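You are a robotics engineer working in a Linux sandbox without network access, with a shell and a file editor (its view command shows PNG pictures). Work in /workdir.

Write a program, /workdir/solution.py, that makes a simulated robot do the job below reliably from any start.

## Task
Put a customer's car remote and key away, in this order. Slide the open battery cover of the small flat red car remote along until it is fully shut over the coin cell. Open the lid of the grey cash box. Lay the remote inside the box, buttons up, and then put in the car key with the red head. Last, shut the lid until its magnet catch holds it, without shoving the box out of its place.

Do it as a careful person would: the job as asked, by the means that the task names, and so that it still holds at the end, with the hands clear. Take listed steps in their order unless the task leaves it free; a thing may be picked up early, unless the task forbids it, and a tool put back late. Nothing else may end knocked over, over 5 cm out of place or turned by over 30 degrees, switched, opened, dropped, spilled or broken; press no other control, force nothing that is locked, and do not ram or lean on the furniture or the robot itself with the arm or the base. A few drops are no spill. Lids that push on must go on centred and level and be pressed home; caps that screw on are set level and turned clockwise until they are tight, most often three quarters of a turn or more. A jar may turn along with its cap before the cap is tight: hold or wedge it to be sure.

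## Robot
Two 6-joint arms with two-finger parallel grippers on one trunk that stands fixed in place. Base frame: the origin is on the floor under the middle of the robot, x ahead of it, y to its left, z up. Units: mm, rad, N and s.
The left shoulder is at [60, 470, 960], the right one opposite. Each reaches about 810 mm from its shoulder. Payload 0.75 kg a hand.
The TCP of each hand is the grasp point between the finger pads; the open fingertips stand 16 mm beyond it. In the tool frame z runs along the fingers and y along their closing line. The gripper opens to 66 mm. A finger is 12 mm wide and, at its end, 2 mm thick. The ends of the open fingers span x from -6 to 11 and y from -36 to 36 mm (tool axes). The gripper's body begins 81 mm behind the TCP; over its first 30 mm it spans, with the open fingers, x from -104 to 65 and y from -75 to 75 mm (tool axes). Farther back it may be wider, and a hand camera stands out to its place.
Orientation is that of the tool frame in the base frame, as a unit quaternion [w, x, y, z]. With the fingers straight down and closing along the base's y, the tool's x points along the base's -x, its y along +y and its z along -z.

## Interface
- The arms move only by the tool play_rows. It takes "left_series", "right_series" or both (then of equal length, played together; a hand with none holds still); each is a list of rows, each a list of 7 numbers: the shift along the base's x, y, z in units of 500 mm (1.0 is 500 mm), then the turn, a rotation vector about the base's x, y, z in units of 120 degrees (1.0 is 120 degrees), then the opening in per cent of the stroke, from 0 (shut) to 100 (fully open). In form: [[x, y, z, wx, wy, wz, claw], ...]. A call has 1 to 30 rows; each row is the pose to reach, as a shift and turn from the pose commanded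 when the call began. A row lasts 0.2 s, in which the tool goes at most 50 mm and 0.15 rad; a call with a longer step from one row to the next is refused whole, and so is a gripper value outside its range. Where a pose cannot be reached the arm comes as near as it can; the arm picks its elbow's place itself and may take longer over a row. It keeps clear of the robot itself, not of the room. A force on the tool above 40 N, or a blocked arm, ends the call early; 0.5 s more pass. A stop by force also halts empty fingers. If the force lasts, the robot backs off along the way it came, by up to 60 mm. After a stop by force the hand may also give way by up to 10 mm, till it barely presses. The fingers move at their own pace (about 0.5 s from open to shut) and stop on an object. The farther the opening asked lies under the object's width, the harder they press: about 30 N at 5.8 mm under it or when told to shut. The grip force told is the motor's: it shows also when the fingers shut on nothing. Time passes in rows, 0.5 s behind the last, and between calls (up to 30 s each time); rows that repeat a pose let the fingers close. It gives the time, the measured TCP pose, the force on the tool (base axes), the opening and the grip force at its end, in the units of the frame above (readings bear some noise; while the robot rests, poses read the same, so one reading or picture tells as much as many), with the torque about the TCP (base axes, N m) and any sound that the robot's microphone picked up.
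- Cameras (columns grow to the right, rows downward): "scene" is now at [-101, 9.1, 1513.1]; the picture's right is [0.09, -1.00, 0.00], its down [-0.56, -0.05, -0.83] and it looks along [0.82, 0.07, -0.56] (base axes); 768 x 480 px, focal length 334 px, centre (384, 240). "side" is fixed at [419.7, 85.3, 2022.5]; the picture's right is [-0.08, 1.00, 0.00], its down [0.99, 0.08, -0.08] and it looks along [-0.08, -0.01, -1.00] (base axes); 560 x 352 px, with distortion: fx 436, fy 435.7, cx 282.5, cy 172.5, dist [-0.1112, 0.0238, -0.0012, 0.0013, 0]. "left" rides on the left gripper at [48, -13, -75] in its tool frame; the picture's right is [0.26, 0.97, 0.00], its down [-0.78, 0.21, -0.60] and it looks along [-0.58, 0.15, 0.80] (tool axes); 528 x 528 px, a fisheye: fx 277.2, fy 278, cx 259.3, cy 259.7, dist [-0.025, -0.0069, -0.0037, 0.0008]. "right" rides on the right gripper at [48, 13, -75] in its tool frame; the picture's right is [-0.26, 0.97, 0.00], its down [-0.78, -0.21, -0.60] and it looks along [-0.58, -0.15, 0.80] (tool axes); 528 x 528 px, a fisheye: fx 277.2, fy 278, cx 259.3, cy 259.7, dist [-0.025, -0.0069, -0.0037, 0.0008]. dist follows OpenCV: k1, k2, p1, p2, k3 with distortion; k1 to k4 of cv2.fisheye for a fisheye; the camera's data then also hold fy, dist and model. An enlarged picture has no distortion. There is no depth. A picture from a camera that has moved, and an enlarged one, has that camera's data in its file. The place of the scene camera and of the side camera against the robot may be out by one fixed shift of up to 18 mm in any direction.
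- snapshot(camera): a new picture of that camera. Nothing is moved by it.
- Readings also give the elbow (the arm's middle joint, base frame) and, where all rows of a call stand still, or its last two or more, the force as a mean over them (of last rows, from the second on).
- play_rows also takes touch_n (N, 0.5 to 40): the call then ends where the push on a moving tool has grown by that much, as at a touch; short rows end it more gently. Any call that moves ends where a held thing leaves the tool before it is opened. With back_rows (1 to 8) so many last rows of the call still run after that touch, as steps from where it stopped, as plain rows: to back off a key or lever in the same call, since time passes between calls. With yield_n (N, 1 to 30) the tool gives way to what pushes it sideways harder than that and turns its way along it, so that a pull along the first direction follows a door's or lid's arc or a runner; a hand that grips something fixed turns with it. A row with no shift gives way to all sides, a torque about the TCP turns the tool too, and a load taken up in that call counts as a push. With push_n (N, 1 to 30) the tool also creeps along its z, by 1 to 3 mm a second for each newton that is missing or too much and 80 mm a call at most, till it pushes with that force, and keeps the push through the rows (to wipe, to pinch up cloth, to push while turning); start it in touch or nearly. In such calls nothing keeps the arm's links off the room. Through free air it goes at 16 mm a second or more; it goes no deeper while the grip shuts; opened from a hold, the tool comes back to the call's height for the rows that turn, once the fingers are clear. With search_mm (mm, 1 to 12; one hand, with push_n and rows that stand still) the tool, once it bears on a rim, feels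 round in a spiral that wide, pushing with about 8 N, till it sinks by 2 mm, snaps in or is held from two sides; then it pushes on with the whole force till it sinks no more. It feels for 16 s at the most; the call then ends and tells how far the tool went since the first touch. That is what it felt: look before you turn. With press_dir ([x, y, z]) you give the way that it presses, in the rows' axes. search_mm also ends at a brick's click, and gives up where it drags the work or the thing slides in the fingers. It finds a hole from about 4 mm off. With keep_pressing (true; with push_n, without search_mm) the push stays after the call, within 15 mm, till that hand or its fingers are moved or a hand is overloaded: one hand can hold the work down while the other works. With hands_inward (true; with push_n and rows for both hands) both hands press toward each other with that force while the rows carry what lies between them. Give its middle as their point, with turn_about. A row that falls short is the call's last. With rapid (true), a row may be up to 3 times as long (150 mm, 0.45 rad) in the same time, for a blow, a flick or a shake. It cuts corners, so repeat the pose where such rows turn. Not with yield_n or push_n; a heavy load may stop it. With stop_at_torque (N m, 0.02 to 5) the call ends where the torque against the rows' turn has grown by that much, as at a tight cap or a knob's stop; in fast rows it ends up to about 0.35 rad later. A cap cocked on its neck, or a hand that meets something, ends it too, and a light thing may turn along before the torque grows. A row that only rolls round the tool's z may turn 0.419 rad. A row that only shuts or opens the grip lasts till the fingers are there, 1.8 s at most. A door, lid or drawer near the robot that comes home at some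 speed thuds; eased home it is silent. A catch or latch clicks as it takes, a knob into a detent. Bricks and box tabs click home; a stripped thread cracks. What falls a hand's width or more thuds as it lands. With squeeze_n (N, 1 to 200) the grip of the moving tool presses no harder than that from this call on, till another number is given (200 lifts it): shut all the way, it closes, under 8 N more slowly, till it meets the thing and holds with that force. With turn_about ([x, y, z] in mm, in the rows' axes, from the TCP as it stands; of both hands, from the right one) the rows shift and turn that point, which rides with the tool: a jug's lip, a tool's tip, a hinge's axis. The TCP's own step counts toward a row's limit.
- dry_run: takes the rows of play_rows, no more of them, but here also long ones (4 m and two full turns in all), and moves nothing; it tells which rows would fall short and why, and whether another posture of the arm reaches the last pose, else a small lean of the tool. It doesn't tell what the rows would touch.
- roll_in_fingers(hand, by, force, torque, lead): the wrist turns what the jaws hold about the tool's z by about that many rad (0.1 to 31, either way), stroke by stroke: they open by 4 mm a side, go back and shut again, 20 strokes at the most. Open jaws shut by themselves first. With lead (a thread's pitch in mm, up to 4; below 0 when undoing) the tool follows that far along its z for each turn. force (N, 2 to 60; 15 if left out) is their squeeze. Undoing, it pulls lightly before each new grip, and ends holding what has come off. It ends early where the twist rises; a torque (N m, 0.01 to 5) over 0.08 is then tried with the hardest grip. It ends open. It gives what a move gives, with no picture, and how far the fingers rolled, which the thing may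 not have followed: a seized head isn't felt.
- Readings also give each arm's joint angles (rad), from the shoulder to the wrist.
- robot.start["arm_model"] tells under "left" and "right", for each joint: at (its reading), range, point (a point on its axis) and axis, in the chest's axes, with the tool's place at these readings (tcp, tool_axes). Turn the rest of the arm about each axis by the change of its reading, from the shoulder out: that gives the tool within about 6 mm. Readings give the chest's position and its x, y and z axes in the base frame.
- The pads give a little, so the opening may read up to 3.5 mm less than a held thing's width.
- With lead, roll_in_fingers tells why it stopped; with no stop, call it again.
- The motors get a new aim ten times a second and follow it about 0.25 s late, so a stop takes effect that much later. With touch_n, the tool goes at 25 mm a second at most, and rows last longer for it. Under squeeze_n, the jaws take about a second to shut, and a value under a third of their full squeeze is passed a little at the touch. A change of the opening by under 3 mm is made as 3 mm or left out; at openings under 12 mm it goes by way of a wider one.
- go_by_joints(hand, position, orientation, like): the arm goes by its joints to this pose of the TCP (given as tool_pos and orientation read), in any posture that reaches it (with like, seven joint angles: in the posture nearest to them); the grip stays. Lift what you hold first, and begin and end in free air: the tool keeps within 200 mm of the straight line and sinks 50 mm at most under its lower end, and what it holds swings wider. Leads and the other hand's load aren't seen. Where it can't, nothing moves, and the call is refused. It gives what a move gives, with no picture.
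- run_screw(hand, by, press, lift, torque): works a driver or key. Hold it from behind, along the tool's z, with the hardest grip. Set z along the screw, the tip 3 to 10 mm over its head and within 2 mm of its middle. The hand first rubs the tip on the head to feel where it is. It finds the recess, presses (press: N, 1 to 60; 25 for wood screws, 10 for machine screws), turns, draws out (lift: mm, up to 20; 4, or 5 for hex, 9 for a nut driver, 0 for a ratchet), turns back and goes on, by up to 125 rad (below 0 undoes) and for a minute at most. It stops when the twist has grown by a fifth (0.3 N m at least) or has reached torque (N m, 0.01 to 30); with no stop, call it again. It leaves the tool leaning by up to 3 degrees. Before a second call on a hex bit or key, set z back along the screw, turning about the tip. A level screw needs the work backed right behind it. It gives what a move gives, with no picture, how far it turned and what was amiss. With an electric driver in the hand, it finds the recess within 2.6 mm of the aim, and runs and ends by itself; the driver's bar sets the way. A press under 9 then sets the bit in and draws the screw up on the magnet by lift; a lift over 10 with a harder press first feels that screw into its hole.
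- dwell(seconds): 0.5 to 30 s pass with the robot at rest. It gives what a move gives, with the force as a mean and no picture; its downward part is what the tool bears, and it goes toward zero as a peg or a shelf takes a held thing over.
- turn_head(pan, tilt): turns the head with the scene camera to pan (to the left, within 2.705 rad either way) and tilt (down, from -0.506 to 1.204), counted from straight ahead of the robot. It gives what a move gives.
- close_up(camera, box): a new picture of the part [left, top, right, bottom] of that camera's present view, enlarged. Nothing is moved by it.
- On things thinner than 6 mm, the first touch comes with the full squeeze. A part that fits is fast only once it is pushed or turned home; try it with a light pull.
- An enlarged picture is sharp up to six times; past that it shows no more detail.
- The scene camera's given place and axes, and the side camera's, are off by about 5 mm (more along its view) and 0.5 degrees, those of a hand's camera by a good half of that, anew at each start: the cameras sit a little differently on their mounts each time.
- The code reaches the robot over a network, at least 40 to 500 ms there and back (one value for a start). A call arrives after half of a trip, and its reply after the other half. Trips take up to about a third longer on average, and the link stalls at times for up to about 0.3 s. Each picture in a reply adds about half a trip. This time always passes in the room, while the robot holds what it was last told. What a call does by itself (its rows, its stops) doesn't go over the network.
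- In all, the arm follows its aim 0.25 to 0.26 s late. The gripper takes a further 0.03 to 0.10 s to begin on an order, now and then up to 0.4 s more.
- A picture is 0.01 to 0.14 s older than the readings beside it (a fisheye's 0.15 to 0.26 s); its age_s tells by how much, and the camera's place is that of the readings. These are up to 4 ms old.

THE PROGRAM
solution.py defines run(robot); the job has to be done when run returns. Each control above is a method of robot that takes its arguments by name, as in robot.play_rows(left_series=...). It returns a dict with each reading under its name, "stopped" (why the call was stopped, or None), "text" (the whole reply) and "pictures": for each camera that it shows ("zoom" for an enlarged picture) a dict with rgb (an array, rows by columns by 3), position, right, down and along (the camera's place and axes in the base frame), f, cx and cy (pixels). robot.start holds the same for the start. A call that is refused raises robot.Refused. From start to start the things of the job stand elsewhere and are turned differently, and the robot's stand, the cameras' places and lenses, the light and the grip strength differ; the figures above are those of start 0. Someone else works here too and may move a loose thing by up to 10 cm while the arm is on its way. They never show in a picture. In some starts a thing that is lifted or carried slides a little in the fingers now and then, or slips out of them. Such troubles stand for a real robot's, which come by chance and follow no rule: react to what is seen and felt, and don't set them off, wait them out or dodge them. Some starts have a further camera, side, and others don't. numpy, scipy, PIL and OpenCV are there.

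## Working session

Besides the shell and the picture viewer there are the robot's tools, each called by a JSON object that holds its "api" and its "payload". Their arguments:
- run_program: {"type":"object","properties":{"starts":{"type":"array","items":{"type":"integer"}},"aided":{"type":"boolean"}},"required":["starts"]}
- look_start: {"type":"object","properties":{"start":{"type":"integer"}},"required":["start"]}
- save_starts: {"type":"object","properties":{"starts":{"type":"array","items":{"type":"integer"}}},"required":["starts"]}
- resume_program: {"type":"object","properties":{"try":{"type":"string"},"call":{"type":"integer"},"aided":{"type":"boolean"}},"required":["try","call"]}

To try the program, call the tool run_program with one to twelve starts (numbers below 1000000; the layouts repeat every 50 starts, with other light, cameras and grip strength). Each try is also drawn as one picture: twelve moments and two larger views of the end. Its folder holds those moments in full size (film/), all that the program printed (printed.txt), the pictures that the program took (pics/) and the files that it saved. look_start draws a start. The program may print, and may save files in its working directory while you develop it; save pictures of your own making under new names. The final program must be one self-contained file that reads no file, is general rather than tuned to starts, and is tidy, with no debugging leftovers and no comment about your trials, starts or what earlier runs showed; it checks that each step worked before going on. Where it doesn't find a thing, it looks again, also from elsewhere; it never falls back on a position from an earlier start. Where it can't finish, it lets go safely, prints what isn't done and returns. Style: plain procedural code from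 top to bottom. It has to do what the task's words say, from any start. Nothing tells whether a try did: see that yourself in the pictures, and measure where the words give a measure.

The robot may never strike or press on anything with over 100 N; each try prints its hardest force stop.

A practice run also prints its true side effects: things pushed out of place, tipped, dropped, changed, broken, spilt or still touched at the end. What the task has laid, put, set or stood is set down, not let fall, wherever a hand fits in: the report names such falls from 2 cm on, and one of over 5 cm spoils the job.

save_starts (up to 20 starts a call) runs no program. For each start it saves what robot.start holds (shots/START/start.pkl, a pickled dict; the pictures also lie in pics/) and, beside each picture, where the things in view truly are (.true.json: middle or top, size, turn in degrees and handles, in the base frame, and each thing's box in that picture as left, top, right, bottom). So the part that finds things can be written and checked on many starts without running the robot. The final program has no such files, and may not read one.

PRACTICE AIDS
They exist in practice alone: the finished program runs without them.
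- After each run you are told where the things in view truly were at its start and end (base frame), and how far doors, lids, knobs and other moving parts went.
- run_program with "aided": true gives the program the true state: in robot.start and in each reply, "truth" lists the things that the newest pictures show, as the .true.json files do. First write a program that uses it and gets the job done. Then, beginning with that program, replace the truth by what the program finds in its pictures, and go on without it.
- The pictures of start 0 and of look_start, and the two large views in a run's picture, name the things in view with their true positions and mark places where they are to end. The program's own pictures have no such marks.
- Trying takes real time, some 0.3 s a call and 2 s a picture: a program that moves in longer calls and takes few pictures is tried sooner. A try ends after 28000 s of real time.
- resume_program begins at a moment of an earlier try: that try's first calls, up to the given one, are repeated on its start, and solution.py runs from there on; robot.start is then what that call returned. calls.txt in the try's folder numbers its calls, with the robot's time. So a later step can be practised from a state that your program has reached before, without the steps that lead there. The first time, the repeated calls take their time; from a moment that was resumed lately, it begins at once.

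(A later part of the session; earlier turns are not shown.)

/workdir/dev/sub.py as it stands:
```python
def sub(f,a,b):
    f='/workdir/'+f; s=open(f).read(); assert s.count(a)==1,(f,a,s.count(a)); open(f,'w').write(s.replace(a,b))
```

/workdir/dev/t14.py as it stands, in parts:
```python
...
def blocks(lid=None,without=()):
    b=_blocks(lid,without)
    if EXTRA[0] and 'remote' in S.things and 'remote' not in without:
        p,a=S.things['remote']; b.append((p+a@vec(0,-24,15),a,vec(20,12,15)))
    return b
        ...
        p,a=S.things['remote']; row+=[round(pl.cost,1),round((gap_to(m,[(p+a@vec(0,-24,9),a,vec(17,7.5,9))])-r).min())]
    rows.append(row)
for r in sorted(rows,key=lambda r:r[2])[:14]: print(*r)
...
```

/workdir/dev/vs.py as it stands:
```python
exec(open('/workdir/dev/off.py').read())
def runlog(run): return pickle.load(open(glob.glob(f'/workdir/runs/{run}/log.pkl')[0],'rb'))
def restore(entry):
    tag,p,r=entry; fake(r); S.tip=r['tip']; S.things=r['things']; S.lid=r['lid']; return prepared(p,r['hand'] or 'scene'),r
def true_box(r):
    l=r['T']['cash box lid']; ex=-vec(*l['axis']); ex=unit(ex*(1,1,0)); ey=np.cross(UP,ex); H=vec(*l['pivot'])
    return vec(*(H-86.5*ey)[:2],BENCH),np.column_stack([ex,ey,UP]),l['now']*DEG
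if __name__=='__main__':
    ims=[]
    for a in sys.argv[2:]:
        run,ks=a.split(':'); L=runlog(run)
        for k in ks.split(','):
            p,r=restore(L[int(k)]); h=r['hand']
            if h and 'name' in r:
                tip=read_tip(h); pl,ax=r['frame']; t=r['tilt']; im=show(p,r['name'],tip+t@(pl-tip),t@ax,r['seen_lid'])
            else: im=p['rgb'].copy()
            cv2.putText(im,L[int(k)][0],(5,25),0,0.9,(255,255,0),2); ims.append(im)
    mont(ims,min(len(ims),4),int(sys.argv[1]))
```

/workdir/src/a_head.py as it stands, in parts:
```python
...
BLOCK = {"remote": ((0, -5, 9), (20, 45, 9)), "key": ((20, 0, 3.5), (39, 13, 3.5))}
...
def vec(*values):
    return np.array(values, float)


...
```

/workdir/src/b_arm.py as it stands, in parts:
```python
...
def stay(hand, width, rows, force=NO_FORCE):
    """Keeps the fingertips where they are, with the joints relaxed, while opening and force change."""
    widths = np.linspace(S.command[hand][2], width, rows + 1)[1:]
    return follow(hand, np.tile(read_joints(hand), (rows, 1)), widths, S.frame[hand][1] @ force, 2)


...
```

```bash
cd /workdir; sed -i 's/vec(0,-24,15),a,vec(20,12,15)/vec(0,-24,13),a,vec(20,12,13)/' dev/t14.py; sed -i 's/^    rows.append(row)/    if row[3]>8:\n        try: S.view=None; bare=lambda n,p,t: p[:,0]>S.front+40; d=plan_detour("key",stowing_cost("key")); row+=[d and (d[0].__name__,round(d[1].cost,1))]\n        except Exception as e: row+=[repr(e)]\n    rows.append(row)/' dev/t14.py; OMP_NUM_THREADS=1 timeout 570 python3 dev/t14.py
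```

```text
60:84 5.7 4 9.6 14 None
69:1 5.9 4 8.5 12 None
63:94 6.2 7 9.1 16 None
63:101 3.0 9 4.0 18
70:1 2.7 11 4.6 16
70:33 1.8 11 2.4 17
63:97 4.6 13 4.6 13
60:88 7.9 16 8.0 16
60:93 2.6 17 3.0 17
72:243 5.8 17 6.1 17
72:247 4.4 17 4.4 17
60:89 2.9 19 2.9 19
68:130 3.4 20 3.9 72
69:16 0.7 23 0.7 23
40 3.8999999999999995
```

```bash
cd /workdir && ls src dev | head -80 && wc -l src/*.py && grep -n "def blocks" -A45 src/b_arm.py && grep -n "stay(hand, 46" -B25 -A12 src/e_2cover.py
```

```text
dev:
base.py
e1.py
e10.py
e11.py
e12.py
e13.py
e14.py
e15.py
e16.py
e17.py
e2.py
e3.py
e4.py
e5.py
e6.py
e7.py
e8.py
e9.py
exp.py
final_A.py
fit.py
flicks.py
hand.py
harness.py
holds.py
judge.py
jumps.py
jumps2.py
kin.py
lib.py
mont.py
mot.py
nudge.py
off.py
p1.py
p2.py
p3.py
p4.py
p5.py
rect.py
replay.py
rs.py
see.py
shove.py
sr.py
sub.py
t1.py
t10.py
t11.py
t12.py
t13.py
t14.py
t15.py
t16.py
t17.py
t18.py
t19.py
t2.py
t20.py
t21.py
t22.py
t23.py
t24.py
t25.py
t26.py
t27.py
t28.py
t29.py
t3.py
t30.py
t31.py
t32.py
t33.py
t34.py
t4.py
t5.py
t6.py
t7.py
t8.py
  128 src/a_head.py
  294 src/b_arm.py
  353 src/c_see.py
  198 src/d_find.py
  236 src/e_1move.py
   61 src/e_2cover.py
  247 src/e_3lid.py
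   35 src/e_4stow.py
   63 src/e_5job.py
 1615 total
185:def blocks(lid=None, without=()):
186-    """What stands on the bench as blocks (middle, axes, half size), with the lid at this angle."""
187-    lid = S.lid if lid is None else lid
188-    found = [(vec(1000, 0, BENCH), np.eye(3), vec(290, 2000, 110))]
189-    for name, (place, axes) in S.things.items():
190-        if name in without:
191-            continue
192-        if name != "box":
193-            found.append((place + axes @ BLOCK[name][0], axes, vec(*BLOCK[name][1])))
194-            continue
195-        for side in (1, -1):
196-            found.append((place + axes @ vec(side * (BOX_X - 4), 0, RIM / 2), axes, vec(4, BOX_Y, RIM / 2)))
197-            found.append((place + axes @ vec(0, side * (BOX_Y - 4), RIM / 2), axes, vec(BOX_X, 4, RIM / 2)))
198-        for middle, half in (((0, 0, 67), (BOX_X, BOX_Y, 13)), ((0, 0, 85), (54, 4, 5)), ((0, -87, 60), (TAB_X, 4, 4))):
199-            found.append((place + axes @ on_lid(middle, lid), axes @ about(0, -lid), vec(*half)))
200-    return found
201-
202-
203-def gap_to(points, obstacles):
204-    gap = np.full(points.shape[:-1], np.inf)
205-    for middle, axes, half in obstacles:
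206-        beyond = np.abs((points - middle) @ axes) - half
207-        gap = np.minimum(gap, norm(np.maximum(beyond, 0)) + np.minimum(beyond.max(-1), 0))
208-    return gap
209-
210-
211-def clearance(hand, q, width, obstacles, other=None, touching=0.0):
212-    """The least gap round the arm, as a share of the gap that each of its parts should keep.
213-
214-    The last touching mm of the fingers are left out; other is the other arm's joint angles.
215-    """
216-    middles, radii, behind = arm_balls(hand, q, width)
217-    gap = gap_to(middles, obstacles) - radii
218-    if other is not None:
219-        theirs, their_radii, _ = arm_balls(OTHER[hand], other, STROKE / 2)
220-        apart = np.sum(middles ** 2, -1)[..., None] - 2 * middles @ theirs.T + np.sum(theirs ** 2, -1)
221-        gap = np.minimum(gap, (np.sqrt(np.maximum(apart, 0)) - their_radii).min(-1) - radii - 12)
222-    above = middles[..., 2] - radii - BENCH - np.where(behind > 80, 6, -3)
223-    return (np.minimum(gap, above) / (3 + 0.09 * behind))[..., behind > touching].min(-1)
224-
225-
226-def strain(q):
227-    """A cost for joint angles near their limits and for a stretched arm, very high past the limits."""
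228-    inside = np.minimum(q - JOINT_LOW, JOINT_HIGH - q)
229-    cost = np.sum(np.maximum(0.3 - inside, 0) ** 2, -1) * 12 + np.maximum(1.1 - q[..., 2], 0) ** 2 * 8
230-    return cost + 100 * np.sum((inside < 0) * (1 - inside), -1)
32-        move(hand, [pose(15, 55, STROKE)], 12)
33-        picture = sight(hand, "remote", 60)
34-        if picture is None:
35-            return False
36-        gap = cover_gap(enlarged(picture, hand, picture["pose"][0] + 13 * UP, 55), *picture["pose"])
37-        if gap < 1.5:
38-            shift(hand, 40 * plan.away, 15)
39-            return True
40-        if gap > 8:
41-            move(hand, [pose(24 - gap, 30, 0)], 6, hold=3)
42-            if sight(hand, "remote") is None:
43-                return False
44-            move(hand, [pose(24 - gap, 20, 0)], 4)
45-            move(hand, [pose(24 - gap, 15, 0)], 2, -5 * UP)
46-            move(hand, [pose(23, 15, 0)], 3, -5 * UP)
47-        else:
48-            move(hand, [pose(22, 28, 50)], 6)
49-            if sight(hand, "remote") is None:
50-                return False
51-            move(hand, [pose(22, 17, 50)], 4)
52-            move(hand, [pose(22, 10, 50)], 2, -4 * UP)
53-            stay(hand, 44, 2, -5 * UP)
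54-            for width in (38, 35, 32, 29, 26, 23):
55-                if read_width(hand) > 31.8:
56-                    grip(hand, width, 1)
57:            stay(hand, 46, 3)
58-        shift(hand, 25 * UP, 8)
59-    return False
60-
61-
```

```bash
cd /workdir && cat src/a_head.py && cat dev/sub.py
```

```text
"""Shut the remote's battery cover, lay remote and key in the cash box, shut the box.

Units are mm, rad and N. The pose of a hand is that of the point midway between its
fingertips. The pose of a thing is the middle of its underside and its axes.
"""
import itertools
import re
from types import SimpleNamespace

import cv2
import numpy as np
from scipy.ndimage import gaussian_filter, gaussian_filter1d, map_coordinates
from scipy.optimize import least_squares
from scipy.spatial.transform import Rotation

EX, EY, UP = np.eye(3)
DEG = np.pi / 180
NO_FORCE, NO_LOAD = np.zeros(3), np.zeros((0, 4))
HANDS = ("left", "right")
OTHER = {"left": "right", "right": "left"}

# The arms. Joint angles are: swing, upper arm from upright, elbow, forearm roll, wrist, tool roll.
SHOULDER = {"left": np.array([60.0, 470, 960]), "right": np.array([60.0, -470, 960])}
UPPER_ARM, FOREARM, WRIST_TO_TCP = 305.9, 300.0, 200.0
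JOINT_LOW = np.array([-2.9, -1.2, 0.3, -2.9, 0.25, -2.97])
JOINT_HIGH = np.array([2.9, 1.39, 2.75, 2.9, 2.12, 2.97])
STIFFNESS = np.array([150.0, 150, 270, 40, 40, 20]) * 1000
HOME = np.array([0.0, -0.14, 1.39, 0.0, 1.89, 0.0])
STROKE = 66.0

# A finger and the rest of the hand as balls (x, y, z, radius) in tool axes, from the fingertip.
FINGER_BALLS = np.array([
    (3.5, 1, -1.5, 1.5), (-3.5, 1, -1.5, 1.5), (4, 4, -15, 4.5), (-6, 4, -15, 4.5), (4, 8, -30, 8), (-8, 8, -30, 8),
    (10, 11, -50, 11), (-11, 11, -50, 11), (16, 13, -70, 12), (-16, 13, -70, 12), (11, 13, -88, 12), (-11, 13, -88, 12)])
HAND_BALLS = np.array(
    [(x, y, -109, 14) for x in (-12, 10) for y in (-62, -37, -12, 12, 37, 62)]
    + [(x, y, z, r) for x, z, r in ((54, -100, 13), (33, -104, 7), (-82, -150, 15), (-103, -139, 15)) for y in (-12, 12)]
    + [(-52, 0, -148, 16), (-3, 0, -145, 32), (-3, 0, -185, 32), (0, 0, -216, 35)], float)
FOREARM_BALLS = np.array([(50, 40), (100, 40), (150, 28), (200, 28), (250, 30), (300, 40)], float)

# The bench and the things. The box's y points to its hinge, the remote's to its coin cell,
# the key's x along its blade from the middle of its head.
BENCH = 880.0
BOX_X, BOX_Y, RIM, LID_TOP, FLOOR = 125.0, 84.0, 53.5, 80.0, 4.0
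HINGE = np.array([0.0, 86.5, 54.0])
LID_STOP = 105 * DEG
TAB_X, TAB_Z = 35.0, 56.0
LOCK, LOCK_RADIUS = np.array([0.0, -86, 31.5]), 10.8
HEIGHT = {"remote": 13.0, "key": 7.0}
WIDTH = {"remote": 40.0, "key": 26.0, "box": 9.0}
BLOCK = {"remote": ((0, -5, 9), (20, 45, 9)), "key": ((20, 0, 3.5), (39, 13, 3.5))}

# How the lid is worked: the press on the rim, the angle at which the hands take over from each other,
# and how far the fingers reach in past its side edge.
HOLD_FORCE, AJAR, CAGE_DEPTH = 16.0, 20 * DEG, 32.0

# The height to which things are lifted, how much lower than read they may hang on their way,
# and what a detour has to save in the costs of the plans.
CARRY, SAG, DETOUR = 78.0, 22.0, 6.0

# How far a thing may be shifted (mm) and turned (rad) against a hand's readings: at first, and once it has been sighted.
UNSIGHTED, SIGHTED = np.array([12, 12, 8, 0.05, 0.05, 0.07]), np.array([5, 5, 3, 0.025, 0.025, 0.04])

S = SimpleNamespace()


class Stuck(Exception):
    """A step that can't be finished."""


# ---------------------------------------------------------------- geometry

def vec(*values):
    return np.array(values, float)


def norm(v):
    return np.linalg.norm(v, axis=-1)


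def unit(v):
    return v / (norm(v)[..., None] + 1e-12)


def turn(rotvec):
    return Rotation.from_rotvec(rotvec).as_matrix()


def rotvec_of(axes):
    return Rotation.from_matrix(axes).as_rotvec()


def about(axis, angle):
    """Rotation matrices about the x, y or z axis (0, 1 or 2), for any shape of angle."""
    i, j = (axis + 1) % 3, (axis + 2) % 3
    m = np.zeros(np.shape(angle) + (3, 3))
    m[..., axis, axis] = 1
    m[..., i, i] = m[..., j, j] = np.cos(angle)
    m[..., j, i] = np.sin(angle)
    m[..., i, j] = -np.sin(angle)
    return m


def apply(axes, v):
    return (axes @ np.asarray(v, float)[..., None])[..., 0]


def tool_axes(along, closing):
    """Tool axes with the fingers along one direction, closing as near as can be along another."""
    z = unit(along)
    y = unit(closing - z * np.sum(z * closing, -1, keepdims=True))
    return np.stack(np.broadcast_arrays(np.cross(y, z), y, z), -1)


def yaw_of(axes):
    return np.arctan2(axes[1, 0] - axes[0, 1], axes[0, 0] + axes[1, 1])


def on_lid(points, angle):
    """Where points of the shut lid lie in the box's frame with the lid opened by angle."""
    return HINGE + apply(about(0, -np.asarray(angle)), np.asarray(points, float) - HINGE)


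def combinations(*choices):
    """One array for each of the choices, which together run through all combinations."""
    return np.array(list(itertools.product(*choices)), float).T


def sub(f,a,b):
    f='/workdir/'+f; s=open(f).read(); assert s.count(a)==1,(f,a,s.count(a)); open(f,'w').write(s.replace(a,b))
```

```bash
cd /workdir && cat > /tmp/ed.py <<'EOF'
exec(open('dev/sub.py').read())
sub('src/a_head.py','''BLOCK = {"remote": ((0, -5, 9), (20, 45, 9)), "key": ((20, 0, 3.5), (39, 13, 3.5))}
''','''
# The room that the hands leave to the loose things, as blocks (middle, half size); the remote's buttons get more.
BLOCKS = {"remote": [((0, -5, 9), (20, 45, 9)), ((0, -24, 13), (20, 12, 13))], "key": [((20, 0, 3.5), (39, 13, 3.5))]}
''')
sub('src/b_arm.py','''            found.append((place + axes @ BLOCK[name][0], axes, vec(*BLOCK[name][1])))
''','''            found += [(place + axes @ middle, axes, vec(*half)) for middle, half in BLOCKS[name]]
''')
sub('src/e_2cover.py','stay(hand, 46, 3)','stay(hand, 41, 3)')
EOF
python3 /tmp/ed.py; grep -n "BLOCK" src/*.py; cat src/e_*.py
```

```text
src/a_head.py:53:BLOCKS = {"remote": [((0, -5, 9), (20, 45, 9)), ((0, -24, 13), (20, 12, 13))], "key": [((20, 0, 3.5), (39, 13, 3.5))]}
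src/b_arm.py:148:    S.box_touched |= gap_to(tips, blocks(without=BLOCK)[1:]).min() < 30
src/b_arm.py:193:            found += [(place + axes @ middle, axes, vec(*half)) for middle, half in BLOCKS[name]]
src/e_1move.py:55:    middle, half = BLOCK[name]
src/e_3lid.py:101:        if all(room_for(name, *present_pose(name))[0] > 6 for name in BLOCK):
src/e_4stow.py:16:        middle, half = BLOCK[name]
# ---------------------------------------------------------------- ways of handling a thing

def ways_at(point, axes, width, cost):
    """Ways of setting the fingertips on a point of a thing, one for each of the axes.

    The fingertips' lowest corner comes to the point; away is the direction in which the hand comes and goes.
    """
    return SimpleNamespace(tips=point + np.clip(axes[:, 2:, 0] * 40, -5, 5) * axes[..., 0], axes=axes, width=width,
                           away=UP - axes[..., 2] * (0.4, 0.4, 0), cost=cost)


def grips(name):
    """Ways to grip a thing across its width, or the box by the handle on its lid."""
    flip, lean = combinations((1, -1), np.arange(-45, 46, 7.5) * DEG)
    axes = tool_axes(-UP, flip[:, None] * (EX if name == "remote" else EY)) @ about(1, lean)
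    return ways_at((1 + LID_TOP * (name == "box")) * UP, axes, WIDTH[name] + 16, lean ** 2)


def presses(name):
    """Ways to press on a thing's top with shut fingers."""
    swing, lean, roll = combinations(np.arange(0, 360, 30) * DEG, vec(5, 25, 42) * DEG, np.arange(0, 360, 90) * DEG)
    axes = about(2, swing) @ about(1, lean) @ tool_axes(-UP, EY) @ about(2, roll)
    return ways_at(vec(0, -55, LID_TOP) if name == "box" else HEIGHT[name] * UP, axes, 0, lean ** 2)


def pinches():
    """Ways to pinch the battery cover along the remote, with the finger at the remote's end a little lower."""
    flip, lean = combinations((1, -1), np.arange(-40, 41, 10) * DEG)
    axes = about(1, lean) @ about(0, -7 * DEG) @ tool_axes(-UP, flip[:, None] * EY)
    return ways_at(vec(0, 22, 10), axes, 50, 3 * lean ** 2)


def way_costs(name, ways, places, turns, lid):
    """The cost of each hand, pose of a thing and way of handling it."""
    path = ways.tips[:, None] + vec(0, 40, CARRY)[:, None] * ways.away[:, None]
    tips = places[:, None, None] + apply(turns[:, None, None], path)
    axes = turns[:, None, None] @ ways.axes[:, None]
    obstacles = blocks(lid, without=(name,))
    return np.array([path_cost(hand, joints_for(hand, tips, axes), ways.width, obstacles, touching=20) + ways.cost
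                     for hand in HANDS])


def cheapest(ways, cost, places, turns):
    """The plan with the least of these costs by hand, pose and way."""
    side, pose, way = np.unravel_index(np.argmin(varied(cost)), cost.shape)
    return SimpleNamespace(cost=cost[side, pose, way], hand=HANDS[side], tip=ways.tips[way], axes=ways.axes[way],
                           away=ways.away[way], place=places[pose], turn=turns[pose])


def present_pose(name):
    return S.things[name][0][None], S.things[name][1][None]


def footprint(name, places, turns, wider=0):
    middle, half = BLOCK[name]
    spread = vec(*itertools.product(np.linspace(-1, 1, 5), np.linspace(-1, 1, 5), (0,)))
    return places[:, None] + apply(turns[:, None], middle + spread * (vec(*half) + wider))


def room_for(name, places, turns):
    return gap_to(footprint(name, places, turns), blocks(without=(name,))).min(1)


def bare(name, places, turns):
    """In which of these poses a thing would lie on bare bench, as the head's camera shows it."""
    points = footprint(name, places, turns, 14)
    warm = sample(S.view, S.view["warm"], points)
    strip = vec(*itertools.product(S.front + np.arange(20, 120, 20), range(-450, 450, 20), (BENCH,)))
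    bench = np.median(sample(S.view, S.view["warm"], strip))
    known = gap_to(points, blocks()[1:]) < 22
    return (np.mean((np.abs(warm - bench) > 0.12) & ~known, 1) < 0.1) & (points[..., 0].min(1) > S.front + 6)


# ---------------------------------------------------------------- dragging and carrying

def press_on(name, plan, force):
    hand = plan.hand
    if not arrive(hand, name, plan.tip + 95 * plan.away, plan.axes, STROKE):
        return False
    move(hand, [(plan.tip + 30 * plan.away, plan.axes, 0)], 10, hold=2)
    sight(hand, name)
    move(hand, [(plan.tip + 8 * UP, plan.axes, 0)], 6)
    return move(hand, [(plan.tip - 2 * UP, plan.axes, 0)], 3, -force * UP)


def drag(name, plan):
    """Slides a thing over the bench under the shut fingertips."""
    hand, (place, axes) = plan.hand, S.things[name]
    by = (plan.place - place) @ axes
    if not press_on(name, plan, 5):
        return False
    move(hand, [(in_frame(hand)[0] + by, plan.axes, 0)], 3, 1.3 * unit(by) - 5 * UP)
    stay(hand, 0, 3)
    return shift(hand, 60 * plan.away, 10)


def touch_down(hand, tip, axes, width, force):
    """Lowers the fingertips to a pose, and on past it till they sink no further."""
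    for deeper in (4, 12, 20):
        move(hand, [(tip - deeper * UP, axes, width)], 3, -force * UP)
        if in_frame(hand)[0][2] > tip[2] - deeper:
            return


def holds(hand, name):
    return abs(read_width(hand) - WIDTH[name] + 1) < 5


def take_hold(name, plan):
    """Lowers the fingertips round a thing till they touch down, and grips it."""
    hand, tip, axes, away = plan.hand, plan.tip, plan.axes, plan.away
    wide = min(WIDTH[name] + 22, STROKE)
    if not arrive(hand, name, tip + 95 * away, axes, STROKE):
        return False
    move(hand, [(tip + 35 * away, axes, wide)], 12)
    if sight(hand, name) is None and name != "box":
        return False
    move(hand, [(tip + 10 * UP, axes, wide)], 6)
    touch_down(hand, tip, axes, wide, 2)
    stay(hand, wide, 1, -1 * UP)
    grip(hand, max(WIDTH[name] - 10, 0), 6)
    return holds(hand, name)


def move_box(place, axes):
    """Takes some of the shut box's weight by its handle, and slides it to a pose."""
    ways, (start, start_axes) = grips("box"), S.things["box"]
    cost = way_costs("box", ways, np.array([start, place]), np.array([start_axes, axes]), 0.0).sum(1, keepdims=True)
    plan = cheapest(ways, cost, place[None], axes[None])
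    hand, by, turned = plan.hand, (place - start) @ start_axes, start_axes.T @ axes
    if take_hold("box", plan):
        tip, tool = in_frame(hand)
        goal = aim = by + turned @ tip
        for _ in range(3):
            move(hand, [(aim, turned @ tool, 0)], 3, 5 * UP + 2.5 * unit(goal - in_frame(hand)[0]), turn_step=0.03)
            missed = (goal - in_frame(hand)[0]) * (1, 1, 0)
            if norm(missed) < 3:
                break
            aim = aim + 0.7 * missed
    let_go()
    survey(("box",))


def carry(name, plan):
    """Picks a thing up, carries it and sets it down by touch. True if it is then seen in its new place."""
    hand, tip, axes, away = plan.hand, plan.tip, plan.axes, plan.away
    if not take_hold(name, plan):
        return False
    tight = S.command[hand][2]
    offset = S.frame[hand][0] - S.things.pop(name)[0]
    points = footprint(name, np.zeros((1, 3)), np.eye(3)[None])[0, ::2] - SAG * UP
    S.load[hand] = np.column_stack([(points - tip) @ axes, np.full(len(points), HEIGHT[name] / 2 + 4)])
    move(hand, [(tip + 15 * UP, axes, tight), (tip + CARRY * away, axes, tight)], 10, NO_FORCE)
    box_place, box_axes = S.things["box"]
    place, turned = (plan.place - box_place) @ box_axes, box_axes.T @ plan.turn
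    tip, axes, away = place + turned @ tip, turned @ axes, turned @ away
    if not holds(hand, name) or not approach(hand, "box", tip + CARRY * away, axes, tight) or not holds(hand, name):
        return False
    if place[2] < 1 or sight(hand, "box", 30, S.lid) is None:
        S.frame[hand] = (box_place + offset, box_axes)
    move(hand, [(tip + 65 * away, axes, tight), (tip + 14 * away, axes, tight)], 8, NO_FORCE)
    touch_down(hand, tip, axes, tight, 3)
    stay(hand, WIDTH[name] + 14, 5, -1 * UP)
    S.load[hand] = NO_LOAD
    shift(hand, 70 * away, 10)
    seen_place, seen_axes = S.frame[hand]
    S.frame[hand] = (seen_place + seen_axes @ place, seen_axes @ turned)
    if sight(hand, name, 35) is None:
        return False
    at = box_place + box_axes @ ((S.frame[hand][0] - seen_place) @ seen_axes)
    S.things[name] = (vec(*at[:2], plan.place[2]), box_axes @ seen_axes.T @ S.frame[hand][1])
    return True


def spare_poses(name):
    """Poses to which a thing may be carried on its way: along the bench's front, or on the shut lid."""
    x, y, yaw = combinations(S.front + vec(45, 70, 100), np.arange(-400, 401, 40), np.arange(0, 360, 30) * DEG)
    places, turns = np.column_stack([x, y, BENCH + 0 * x]), about(2, yaw)
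    box_place, box_axes = S.things["box"]
    outside = np.any(np.abs((places - box_place) @ box_axes)[:, :2] > (BOX_X, BOX_Y), 1)
    free = outside & (room_for(name, places, turns) > 20) & bare(name, places, turns)
    if S.lid:
        return places[free], turns[free]
    x, y, yaw = combinations((-45, 0, 45), (-42, 42), (0, np.pi))
    return (np.vstack([places[free], box_place + np.column_stack([x, y, LID_TOP + 0 * x]) @ box_axes.T]),
            np.vstack([turns[free], box_axes @ about(2, yaw + (name == "remote") * np.pi / 2)]))


def dragged_poses(name):
    """The thing's present pose, and those to which it could be dragged from there."""
    place, axes = S.things[name]
    way, far = combinations(np.arange(0, 360, 30) * DEG, (30, 55, 80))
    by, turns = far[:, None] * about(2, way)[..., 0], np.tile(axes, (len(way), 1, 1))
    least = min(room_for(name, *present_pose(name))[0], 10)
    free = np.all([(room_for(name, place + k * by, turns) > least - 1) & bare(name, place + k * by, turns)
                   for k in (0.3, 0.6, 1)], 0)
    free &= place[2] < BENCH + 1
    return np.vstack([place, place + by[free]]), np.vstack([axes[None], turns[free]])


def plan_detour(name, onward):
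    """The first move (drag or carry, and its plan) that brings a thing to a much better place, or None.

    Onward gives the cost of what is to be done with the thing for any of its poses.
    """
    if S.things[name][0][2] < BENCH + 1 and onward(*present_pose(name))[0] < 1.5 * DETOUR:
        return None
    near = dragged_poses(name)
    places, turns = (np.vstack(pair) for pair in zip(near, spare_poses(name)))
    value = onward(places, turns) + 1000 * (places[:, 2] > BENCH + 1)
    stay_put = value[0]
    gripped = way_costs(name, grips(name), places, turns, S.lid)
    for _ in range(2):
        value = np.minimum(value, DETOUR + (gripped + (gripped + value[:, None]).min(1, keepdims=True)).min((0, 2)))
    value += 0.004 * norm(places - places[0])
    value[0] = np.inf
    pressed = way_costs(name, presses(name), *near, S.lid)
    moves = ((carry, cheapest(grips(name), gripped[:, :1] + gripped + value[:, None], places, turns)),
             (drag, cheapest(presses(name), pressed[:, :1] + pressed + value[:len(near[0]), None], *near)))
    action, plan = min(moves, key=lambda pair: pair[1].cost)
    return (action, plan) if plan.cost + DETOUR < stay_put else None


def put_within_reach(name, onward):
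    """Moves a thing out of a place where it is cramped or too far from the hand that needs it."""
    for _ in range(5):
        detour = plan_detour(name, onward)
        if detour is None:
            return
        action, plan = detour
        done = action(name, plan)
        if not done:
            let_go()
        survey(("box",) if done and action is carry else ("box", name))


# ---------------------------------------------------------------- the battery cover

def cover_gap(close, place, axes):
    """How many mm the cover stands open: told by the part of the bay left bare, its rear edge and its three ribs."""
    place, axes = fit(close, "remote", place, axes, (2, 1, 1), vec(2, 2, 2, 0.02, 0.02, 0.02), place)[:2]
    along, gaps = np.arange(-22, 35.5, 0.1), np.arange(-2, 27, 0.1)
    x, y = np.meshgrid(np.arange(-7, 7.1, 0.5), along)
    shade, red = (sample(close, close[measure], place + np.stack([x, y, 14.5 + 0 * x], -1) @ axes.T).mean(1)
                  for measure in ("light", "is_red"))
    darker = np.average(shade, weights=red * (along > -10) + 1e-6) - shade
    laid_bare = np.maximum(1 - red, np.clip((darker - 0.08) / 0.15, 0, 1))
    bay = (along > 36 - gaps[:, None]) @ (laid_bare - 0.5) / 10
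    lines = np.tanh(gaussian_filter1d(shade, 4.5, order=2) / 0.0007)
    edge, *ribs = (sign * np.interp(at - gaps, along, lines)
                   for at, sign in ((8.9, 1), (27.6, 1), (29.1, -1), (30.65, 1), (32.15, -1), (33.7, 1)))
    return gaps[np.argmax(bay + edge + np.mean(ribs, 0))]


def shut_cover():
    """Slides the cover up to its detent with a fingertip, then pinches it home against the remote's end."""
    survey(("box", "remote", "key"))
    put_within_reach("remote", lambda *poses: way_costs("remote", pinches(), *poses, 0.0).min((0, 2)))
    plan = cheapest(pinches(), way_costs("remote", pinches(), *present_pose("remote"), 0.0), *present_pose("remote"))
    hand = plan.hand

    def pose(y, z, width):
        return plan.tip + vec(0, y - 22, z - 10) + max(z - 25, 0) * (plan.away - UP), plan.axes, width

    if not arrive(hand, "remote", *pose(10, 105, STROKE)):
        return False
    for _ in range(5):
        move(hand, [pose(15, 55, STROKE)], 12)
        picture = sight(hand, "remote", 60)
        if picture is None:
            return False
        gap = cover_gap(enlarged(picture, hand, picture["pose"][0] + 13 * UP, 55), *picture["pose"])
        if gap < 1.5:
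            shift(hand, 40 * plan.away, 15)
            return True
        if gap > 8:
            move(hand, [pose(24 - gap, 30, 0)], 6, hold=3)
            if sight(hand, "remote") is None:
                return False
            move(hand, [pose(24 - gap, 20, 0)], 4)
            move(hand, [pose(24 - gap, 15, 0)], 2, -5 * UP)
            move(hand, [pose(23, 15, 0)], 3, -5 * UP)
        else:
            move(hand, [pose(22, 28, 50)], 6)
            if sight(hand, "remote") is None:
                return False
            move(hand, [pose(22, 17, 50)], 4)
            move(hand, [pose(22, 10, 50)], 2, -4 * UP)
            stay(hand, 44, 2, -5 * UP)
            for width in (38, 35, 32, 29, 26, 23):
                if read_width(hand) > 31.8:
                    grip(hand, width, 1)
            stay(hand, 41, 3)
        shift(hand, 25 * UP, 8)
    return False


# ---------------------------------------------------------------- the lid

def under_tab(tab, back, z, angle=0.0):
    """The pose with the lower fingertip at the wall under the tab, or so far back from there."""
    away = -tab.axes[..., 2] * (1, 1, 0) - 0.4 * EY
    return on_lid(vec(0, -BOX_Y + 2, z), angle) + tab.offset + back * away, tab.axes, 60


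def tab_ways(hand):
    """The best ways to put a fingertip under either end of the lid's tab, one from each direction."""
< truncated lines 314-335 >
...xes(along, flip[:, None] * np.cross(out, along)) @ about(2, np.where(lean < 0, 12, -12) * DEG)
    point = BOX_X * out - 40 * EY - 5 * flip[:, None] * axes[..., 0]
    q = joints_at(hand, "box", np.stack([point + 135 * UP, point + 10 * out + 68 * UP, point + 50 * UP], 1), axes[:, None])
    cost = varied(path_cost(hand, q, 0, blocks(), touching=96) + 3 * lean ** 2 + 2 * (flip < 0))
    return [SimpleNamespace(point=point[i], out=out[i], axes=axes[i], q=q[i, 2], cost=cost[i])
            for i in np.flatnonzero(cost < cost.min() + 20)]


def astride(way, angle, width, depth=CAGE_DEPTH, below=0.0):
    """The pose with the fingers astride the lid's side edge, the lower one so far below its skirt."""
    side, flip, radius, yaw_shut, pitch_shut, yaw_open, pitch_open = way
    share = angle / LID_STOP
    yaw, pitch = yaw_shut + (yaw_open - yaw_shut) * share, pitch_shut + (pitch_open - pitch_shut) * share
    along = np.stack([-side * np.cos(yaw) * np.cos(pitch), np.sin(yaw) * np.cos(pitch), -np.sin(pitch)], -1)
    axes = tool_axes(along, np.multiply.outer(flip, UP))
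    edge = np.stack([side * BOX_X, HINGE[1] - radius, HINGE[2] - below + 0 * side], -1)
    tip = edge + along * depth / np.abs(along[..., :1]) + np.asarray(flip * width / 2)[..., None] * axes[..., 1]
    return on_lid(tip, angle), about(0, -angle) @ axes, width


def past_the_front(way, depth=CAGE_DEPTH):
    """The pose in which the fingers have slid forward along the lid's side edge and let it go."""
    return astride((*way[:2], 205 + 0 * way[2], *way[3:]), 13 * DEG, STROKE, depth)


def plan_swing(hand, tab=None):
    """The best way to take the lid's side edge between the fingers through its whole swing, and its cost.

    Ways in which the hand's camera faces the hinge see more of the box. Without a hand at the tab it is for shutting.
    """
    yaws, pitches = vec(-30, 0, 30) * DEG, vec(-20, 0, 20) * DEG
    ways = combinations((1, -1), (1, -1), (110, 140), yaws, vec(5 if tab else 15, 25) * DEG, yaws, pitches)
    poses = [astride(ways, 12 * DEG, STROKE, depth) if tab else past_the_front(ways, depth) for depth in (-50, 5)]
    poses += [astride(ways, angle * DEG, STROKE) for angle in (20, 40, 60, 80, 105)] + [astride(ways, LID_STOP, STROKE, -50)]
    poses += [(poses[-1][0] + 70 * UP, poses[-1][1])]
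    q = joints_at(hand, "box", np.stack([pose[0] for pose in poses], 1), np.stack([pose[1] for pose in poses], 1))
    cost = path_cost(hand, q, STROKE, blocks(without=("box",))) + np.sum(ways[3:] ** 2, 0) + 0.02 * (140 - ways[2])
    cost += 1.5 * (ways[0] * ways[1] < 0)
    if tab:
        cost += crowding(clearance(hand, q[:, :3], STROKE, [], tab.q[3]).min(-1))
    cost = varied(cost)
    return ways[:, np.argmin(cost)], cost.min()


def plan_opening():
    """The cost, the hand that holds the box and then swings the lid, and the ways to hold, lift and swing."""
    plans = []
    for hand in HANDS:
        holds, pairs = hold_ways(hand), []
        q = np.array([hold.q for hold in holds])
        for tab in tab_ways(OTHER[hand]):
            cost = [hold.cost + 3 * (hold.out[0] * tab.x < 0) for hold in holds]
            cost += sum(crowding(clearance(hand, q, 0, [], other)) for other in tab.q[[0, 1, 3]]) / 2
            pairs.append((tab.cost + cost.min(), holds[np.argmin(cost)], tab))
        for cost, hold, tab in sorted(pairs, key=lambda pair: pair[0])[:3]:
            swing, more = plan_swing(hand, tab)
            plans.append((cost + more, hand, hold, tab, swing))
    return min(plans, key=lambda plan: plan[0])


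def better_box_pose():
    """If the box has strayed or the hands can't get at the lid, a pose near its own place in which they can. Else None."""
    present, attempt, (home, home_axes) = S.things["box"], S.attempt, S.box_home
    S.attempt = 0
    best, least = None, plan_opening()[0] - DETOUR / 2 + 2 * DETOUR * (norm(present[0] - home) > 36)
    for (far, way), yaw in itertools.product(((0, 0), (30, -50), (30, 0), (30, 50)), (0, 12, -12, 24, -24)):
        if best is None and least < DETOUR:
            break
        S.things["box"] = (home - far * about(2, way * DEG)[:, 0], about(2, yaw * DEG) @ home_axes)
        if all(room_for(name, *present_pose(name))[0] > 6 for name in BLOCK):
            cost = plan_opening()[0] + 0.03 * far + 0.03 * abs(yaw)
            if cost < least:
                best, least = S.things["box"], cost
    S.things["box"], S.attempt = present, attempt
    return best


def meet_wall(hand, pose, inward, force):
    """Moves to a pose at a wall, and on by as much as the hand stayed short of it. Gives that extra shift."""
    move(hand, [pose], 3, force)
    extra = np.clip((pose[0] - in_frame(hand)[0]) @ inward, 0, 8) * inward
    if norm(extra) > 1:
        move(hand, [(pose[0] + extra, *pose[1:])], 3, force)
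    return extra


def hold_box(hand, hold):
    """Slides a fingertip down the lid's wall till it catches in the seam, and presses on the rim there.

    False, with the hand drawn back, if it won't catch.
    """
    def pose(out, z):
        return hold.point + out * hold.out + z * UP, hold.axes, 0

    move(hand, [pose(12, 95)], 12)
    for deeper in (0, 2):
        move(hand, [pose(10, 72)], 12)
        sight(hand, "box")
        deeper += norm(meet_wall(hand, pose(-1 - deeper, 67), -hold.out, -hold.out))
        move(hand, [pose(-4 - deeper, 45)], 2, -2 * hold.out)
        tip = in_frame(hand)[0]
        move(hand, [(tip - 2 * hold.out, hold.axes, 0)], 0.4, -7 * hold.out - HOLD_FORCE * UP)
        if in_frame(hand)[0][2] > tip[2] - 10:
            return True
        shift(hand, 14 * hold.out + 10 * UP, 5)
    move(hand, [pose(30, 80)], 8, NO_FORCE)
    return False


def break_catch(hand, tab, held):
    """Flicks the tab up with a fingertip, so that the magnet lets go before the box can tip, and holds the lid ajar.

    A box that isn't held down takes a quicker flick.
    """
    if not arrive(hand, "box", *under_tab(tab, 32, 100)):
        return False
    for stroke in np.minimum(vec(45, 60, 75, 90) + 12 * S.attempt + 25 * (not held), 125):
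        move(hand, [under_tab(tab, 20, 44)], 12, NO_FORCE)
        sight(hand, "box")
        move(hand, [under_tab(tab, 12, 40)], 4, NO_FORCE, 0)
        extra = meet_wall(hand, under_tab(tab, -1 - min(S.attempt, 2), 40), EY, NO_FORCE)
        flick = under_tab(tab, -3, 40 + stroke), under_tab(tab, -3, 88)
        move(hand, [(tip + extra, axes, width) for tip, axes, width in flick], 140, NO_FORCE, turn_step=1)
        if (in_frame(hand)[0] - tab.offset)[2] > TAB_Z + 14:
            tip, axes, width = under_tab(tab, -6, TAB_Z, AJAR)
            return move(hand, [(tip + extra, axes, width)], 5, 2 * UP)
        move(hand, [under_tab(tab, 2, 42)], 10, NO_FORCE)
    return False


def seen_ajar(hand):
    """The lid's angle in the hand's picture; 0 if a shut box, level or tipped up by its lid, fits that better."""
    picture = sight(hand, "box", 0, AJAR)
    if picture is None:
        return 0.0
    place, axes = picture["pose"]
    poses = [(place + axes @ on_lid(np.zeros(3), tipped), axes @ about(0, -tipped)) for tipped in (0.0, picture["lid"])]
    shut = max(best_fit(picture, *pose, SIGHTED, read_tip(hand), 0.0)[2] for pose in poses)
    return picture["lid"] * (shut < picture["quality"] + 0.04)


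def swing_lid(hand, way, start, end):
    """Swings the lid between the fingers, which close in on it while it is upright."""
    widths = ((40 * DEG, 70 * DEG), (STROKE, 48))
    return move(hand, [astride(way, a, np.interp(a, *widths)) for a in np.linspace(start, end, 12)], 8, NO_FORCE)


def open_lid():
    """One hand holds the box down and the other frees the lid; then the first swings it open."""
    survey(("box", "remote", "key"))
    if S.lid:
        return True
    for _ in range(3):
        for name in ("remote", "key"):
            put_within_reach(name, stowing_cost(name))
        pose = better_box_pose()
        if pose is None:
            break
        move_box(*pose)
    _, hand, hold, tab, way = plan_opening()
    lifter, angle = OTHER[hand], 0.0
    if not arrive(hand, "box", hold.point + 135 * UP, hold.axes, 0):
        return False
    held = hold_box(hand, hold)
    if break_catch(lifter, tab, held):
        stay(hand, 0, 3)
        shift(hand, 25 * hold.out + 30 * UP, 8)
        S.lid = AJAR
        tip, axes, _ = astride(way, AJAR, STROKE, -50)
        if arrive(hand, "box", tip + 50 * UP, axes, STROKE, AJAR):
            move(hand, [astride(way, AJAR, STROKE, -28, 13)], 12)
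            angle = seen_ajar(hand)
        if angle < 12 * DEG:
            move(lifter, [under_tab(tab, 0, TAB_Z, AJAR / 2), under_tab(tab, 25, TAB_Z, AJAR / 2)], 5, NO_FORCE)
    if angle < 12 * DEG:
        S.lid = 0.0
        return False
    move(hand, [astride(way, angle, STROKE, -10, 13), astride(way, angle, STROKE, below=13)], 5, NO_FORCE)
    move(hand, [astride(way, angle + 5 * DEG, STROKE)], 4, 3 * UP)
    shift(lifter, -60 * tab.axes[:, 2] * (1, 1, 0), 10)
    swing_lid(hand, way, angle + 5 * DEG, 100 * DEG)
    move(hand, [astride(way, LID_STOP, STROKE, below=18)], 5, NO_FORCE)
    move(hand, [astride(way, LID_STOP, STROKE, -50, 18)], 10, NO_FORCE)
    S.lid = LID_STOP
    shift(lifter, 60 * UP, 20)
    survey(("box",))
    return S.lid > 0


def shut_lid():
    """Swings the lid nearly shut on a finger, which stays clear of the rim, and slides that off for the catch to take it.

    The finger leaves by the front: drawn out sideways, its pad would hook the lid's skirt and drag the box.
    """
    survey(("box",))
    if S.lid:
        (way, _), hand = min(((plan_swing(hand), hand) for hand in HANDS), key=lambda plan: plan[0][1])
        tip, axes, _ = astride(way, LID_STOP, STROKE, -50, 18)
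        if not arrive(hand, "box", tip + 70 * UP, axes, STROKE, LID_STOP):
            return False
        move(hand, [(tip, axes, STROKE)], 12)
        sight(hand, "box", 0, LID_STOP)
        move(hand, [astride(way, LID_STOP, STROKE, -20, 18), astride(way, LID_STOP, STROKE, below=18)], 8)
        swing_lid(hand, way, 98 * DEG, AJAR * 140 / way[2])
        S.heard = ""
        move(hand, [past_the_front(way)], 5, UP)
        tip, axes, _ = past_the_front(way, -50)
        move(hand, [(tip + 20 * UP, axes, STROKE)], 12, NO_FORCE)
        survey(("box",))
        if S.lid or "click" in S.heard:
            return not S.lid
    pose = present_pose("box")
    plan = cheapest(presses("box"), way_costs("box", presses("box"), *pose, 0.0), *pose)
    return press_on("box", plan, 14) and shift(plan.hand, 60 * plan.away, 10)


# ---------------------------------------------------------------- into the box

def poses_in_box(name):
    """Poses of a thing on the box's floor, and the cost of each hand, pose and grip for setting it down."""
    x, y, yaw = combinations(np.arange(-80, 81, 20), np.arange(-40, 41, 20), np.arange(0, 360, 20) * DEG)
    place, axes = S.things["box"]
    places, turns = place + np.column_stack([x, y, FLOOR + 0 * x]) @ axes.T, axes @ about(2, yaw)
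    room = room_for(name, places, turns)
    places, turns, room = places[room > 10], turns[room > 10], room[room > 10]
    cost = way_costs(name, grips(name), places, turns, LID_STOP) + 0.1 * np.maximum(25 - room, 0)[:, None]
    if name == "remote":
        key_places, key_turns, key_cost = poses_in_box("key")
        key_cost = key_cost.min((0, 2))
        points = np.concatenate([footprint("key", key_places, key_turns),
                                 key_places[:, None] + apply(key_turns[:, None], vec((0, 30, 5), (0, -30, 5)))], 1)
        middle, half = BLOCK[name]
        for i, (p, a) in enumerate(zip(places, turns)):
            apart = gap_to(points, [(p + a @ middle, a, half)]).min(1) > 14
            cost[:, i] += np.min(key_cost + 200 * ~apart) - key_cost.min()
    return places, turns, cost


def stowing_cost(name):
    """A function that gives, for any poses of a thing, the cost of bringing it into the open box."""
    setting_down = poses_in_box(name)[2].min(1, keepdims=True)
    return lambda *poses: (way_costs(name, grips(name), *poses, LID_STOP) + setting_down).min((0, 2))


def stow(name):
    survey(("box", name))
    put_within_reach(name, stowing_cost(name))
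    places, turns, cost = poses_in_box(name)
    return carry(name, cheapest(grips(name), cost + way_costs(name, grips(name), *present_pose(name), LID_STOP), places, turns))


# ---------------------------------------------------------------- the job

def set_up(robot):
    S.robot, S.reply, S.things, S.lid, S.heard, S.attempt = robot, robot.start, {}, 0.0, "", 0
    S.head_shift, S.box_home, S.box_touched = np.zeros(3), None, False
    S.chance = np.random.default_rng(0)
    S.tip = {hand: np.zeros(3) for hand in HANDS}
    S.command = {hand: (*read_pose(hand), read_width(hand)) for hand in HANDS}
    S.tip = {hand: find_fingertips(hand) for hand in HANDS}
    S.force = {hand: NO_FORCE for hand in HANDS}
    S.load = {hand: NO_LOAD for hand in HANDS}
    S.tilt = {hand: np.eye(3) for hand in HANDS}
    S.frame = {hand: (np.zeros(3), np.eye(3)) for hand in HANDS}
    S.lag = {hand: (np.column_stack([(0, 10, 12, 0, 0, 0), (4, 19, 10, 5, 7, 4)]) / 1000,
                    np.tile(np.diag([6e-3, 4e-3]) ** 2, (6, 1, 1))) for hand in HANDS}
    S.reply = robot.turn_head(pan=0.1, tilt=0.8)


def let_go():
    """Opens the fingers and draws the hands back from whatever they are at."""
    for hand in HANDS:
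        S.load[hand] = NO_LOAD
        if read_tip(hand)[2] < BENCH + 230:
            stay(hand, max(S.command[hand][2], min(read_width(hand) + 14, STROKE)), 3)
            along = in_frame(hand)[1][:, 2]
            shift(hand, -50 * along if along[2] > -0.6 else 70 * UP - 10 * along, 10)


def box_in_place():
    (place, axes), (home, home_axes) = S.things["box"], S.box_home
    return norm(place - home) < 9 and abs(yaw_of(home_axes.T @ axes)) < 4 * DEG


def leave_box_in_place():
    """Slides the shut box back if it has shifted."""
    survey(("box",))
    if not box_in_place():
        move_box(*S.box_home)
    return box_in_place()


STEPS = (("shutting the battery cover", shut_cover), ("opening the box", open_lid),
         ("laying the remote in the box", lambda: stow("remote")), ("putting the key in the box", lambda: stow("key")),
         ("shutting the box", shut_lid), ("leaving the box in its place", leave_box_in_place))


def run(robot):
    set_up(robot)
    for number, (_, step) in enumerate(STEPS):
        try:
            if number == 0:
                align_head_camera()
            for S.attempt in range(8):
                if step():
                    break
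                let_go()
            else:
                raise Stuck("eight attempts failed")
        except (Stuck, robot.Refused) as trouble:
            print(f"Not done: {', '.join(what for what, _ in STEPS[number:])} ({trouble}).")
            break
    for hand in HANDS:
        go_home(hand)
```

```bash
cd /workdir && cat > /tmp/ed.py <<'EOF'
exec(open('dev/sub.py').read())
sub('src/a_head.py','''
# The room that the hands leave to the loose things, as blocks (middle, half size); the remote's buttons get more.
BLOCKS = {"remote": [((0, -5, 9), (20, 45, 9)), ((0, -24, 13), (20, 12, 13))], "key": [((20, 0, 3.5), (39, 13, 3.5))]}
''','''
# The loose things as blocks (middle, half size), and the extra room that the hands leave over the remote's buttons.
BLOCK = {"remote": ((0, -5, 9), (20, 45, 9)), "key": ((20, 0, 3.5), (39, 13, 3.5))}
BUTTONS = ((0, -24, 13), (20, 12, 13))
''')
sub('src/b_arm.py','''            found += [(place + axes @ middle, axes, vec(*half)) for middle, half in BLOCKS[name]]
''','''            parts = (BLOCK[name], BUTTONS) if name == "remote" else (BLOCK[name],)
            found += [(place + axes @ middle, axes, vec(*half)) for middle, half in parts]
''')
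EOF
python3 /tmp/ed.py; grep -n "BLOCK\|BUTTONS" src/*.py; cat src/[a-e]_*.py > solution.py; python3 -m py_compile solution.py && md5sum solution.py; python3 -m pyflakes solution.py 2>/dev/null; diff dev/final_A.py solution.py
```

```text
src/a_head.py:53:BLOCK = {"remote": ((0, -5, 9), (20, 45, 9)), "key": ((20, 0, 3.5), (39, 13, 3.5))}
src/a_head.py:54:BUTTONS = ((0, -24, 13), (20, 12, 13))
src/b_arm.py:148:    S.box_touched |= gap_to(tips, blocks(without=BLOCK)[1:]).min() < 30
src/b_arm.py:193:            parts = (BLOCK[name], BUTTONS) if name == "remote" else (BLOCK[name],)
src/e_1move.py:55:    middle, half = BLOCK[name]
src/e_3lid.py:101:        if all(room_for(name, *present_pose(name))[0] > 6 for name in BLOCK):
src/e_4stow.py:16:        middle, half = BLOCK[name]
7e6a075a907926908209301516813e1d  solution.py
50a51,52
> 
> # The loose things as blocks (middle, half size), and the extra room that the hands leave over the remote's buttons.
51a54
> BUTTONS = ((0, -24, 13), (20, 12, 13))
132c135
<     """Joint angles for fingertip poses; where one is out of reach the elbow comes out straight."""
---
>     """Joint angles for fingertip poses; where one is out of reach the elbow comes out just past its limit."""
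136c139
<     d = np.clip(norm(wrist), 10, UPPER_ARM + FOREARM - 0.05)
---
>     d = np.clip(norm(wrist), 10, UPPER_ARM + FOREARM - 5.5)
253c256
<     command = np.clip(command, JOINT_LOW - (0, 0, 0.18, 0.1, 0.2, 0.06), JOINT_HIGH + (0, 0.02, 0.05, 0.1, 0.06, 0.06))
---
>     command = np.clip(command, JOINT_LOW - (0, 0, 0.1, 0.1, 0.2, 0.06), JOINT_HIGH + (0, 0.02, 0.05, 0.1, 0.06, 0.06))
321c324,325
<             found.append((place + axes @ BLOCK[name][0], axes, vec(*BLOCK[name][1])))
---
>             parts = (BLOCK[name], BUTTONS) if name == "remote" else (BLOCK[name],)
>             found += [(place + axes @ middle, axes, vec(*half)) for middle, half in parts]
408,409c412,415
<     if np.abs(read_joints(hand) - HOME).max() > 0.1:
<         travel(hand, HOME, STROKE, blocks() + blocks(0.0 if S.lid else None))
---
>     obstacles = blocks() + blocks(0.0 if S.lid else None)
>     if np.abs(read_joints(hand) - HOME).max() > 0.1 and not travel(hand, HOME, STROKE, obstacles):
>         shift(hand, 30 * unit(SHOULDER[hand] + 400 * UP - read_tip(hand)) @ S.frame[hand][1], 45)
>         travel(hand, HOME, STROKE, obstacles)
1264c1270
<             stay(hand, 46, 3)
---
>             stay(hand, 41, 3)
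```

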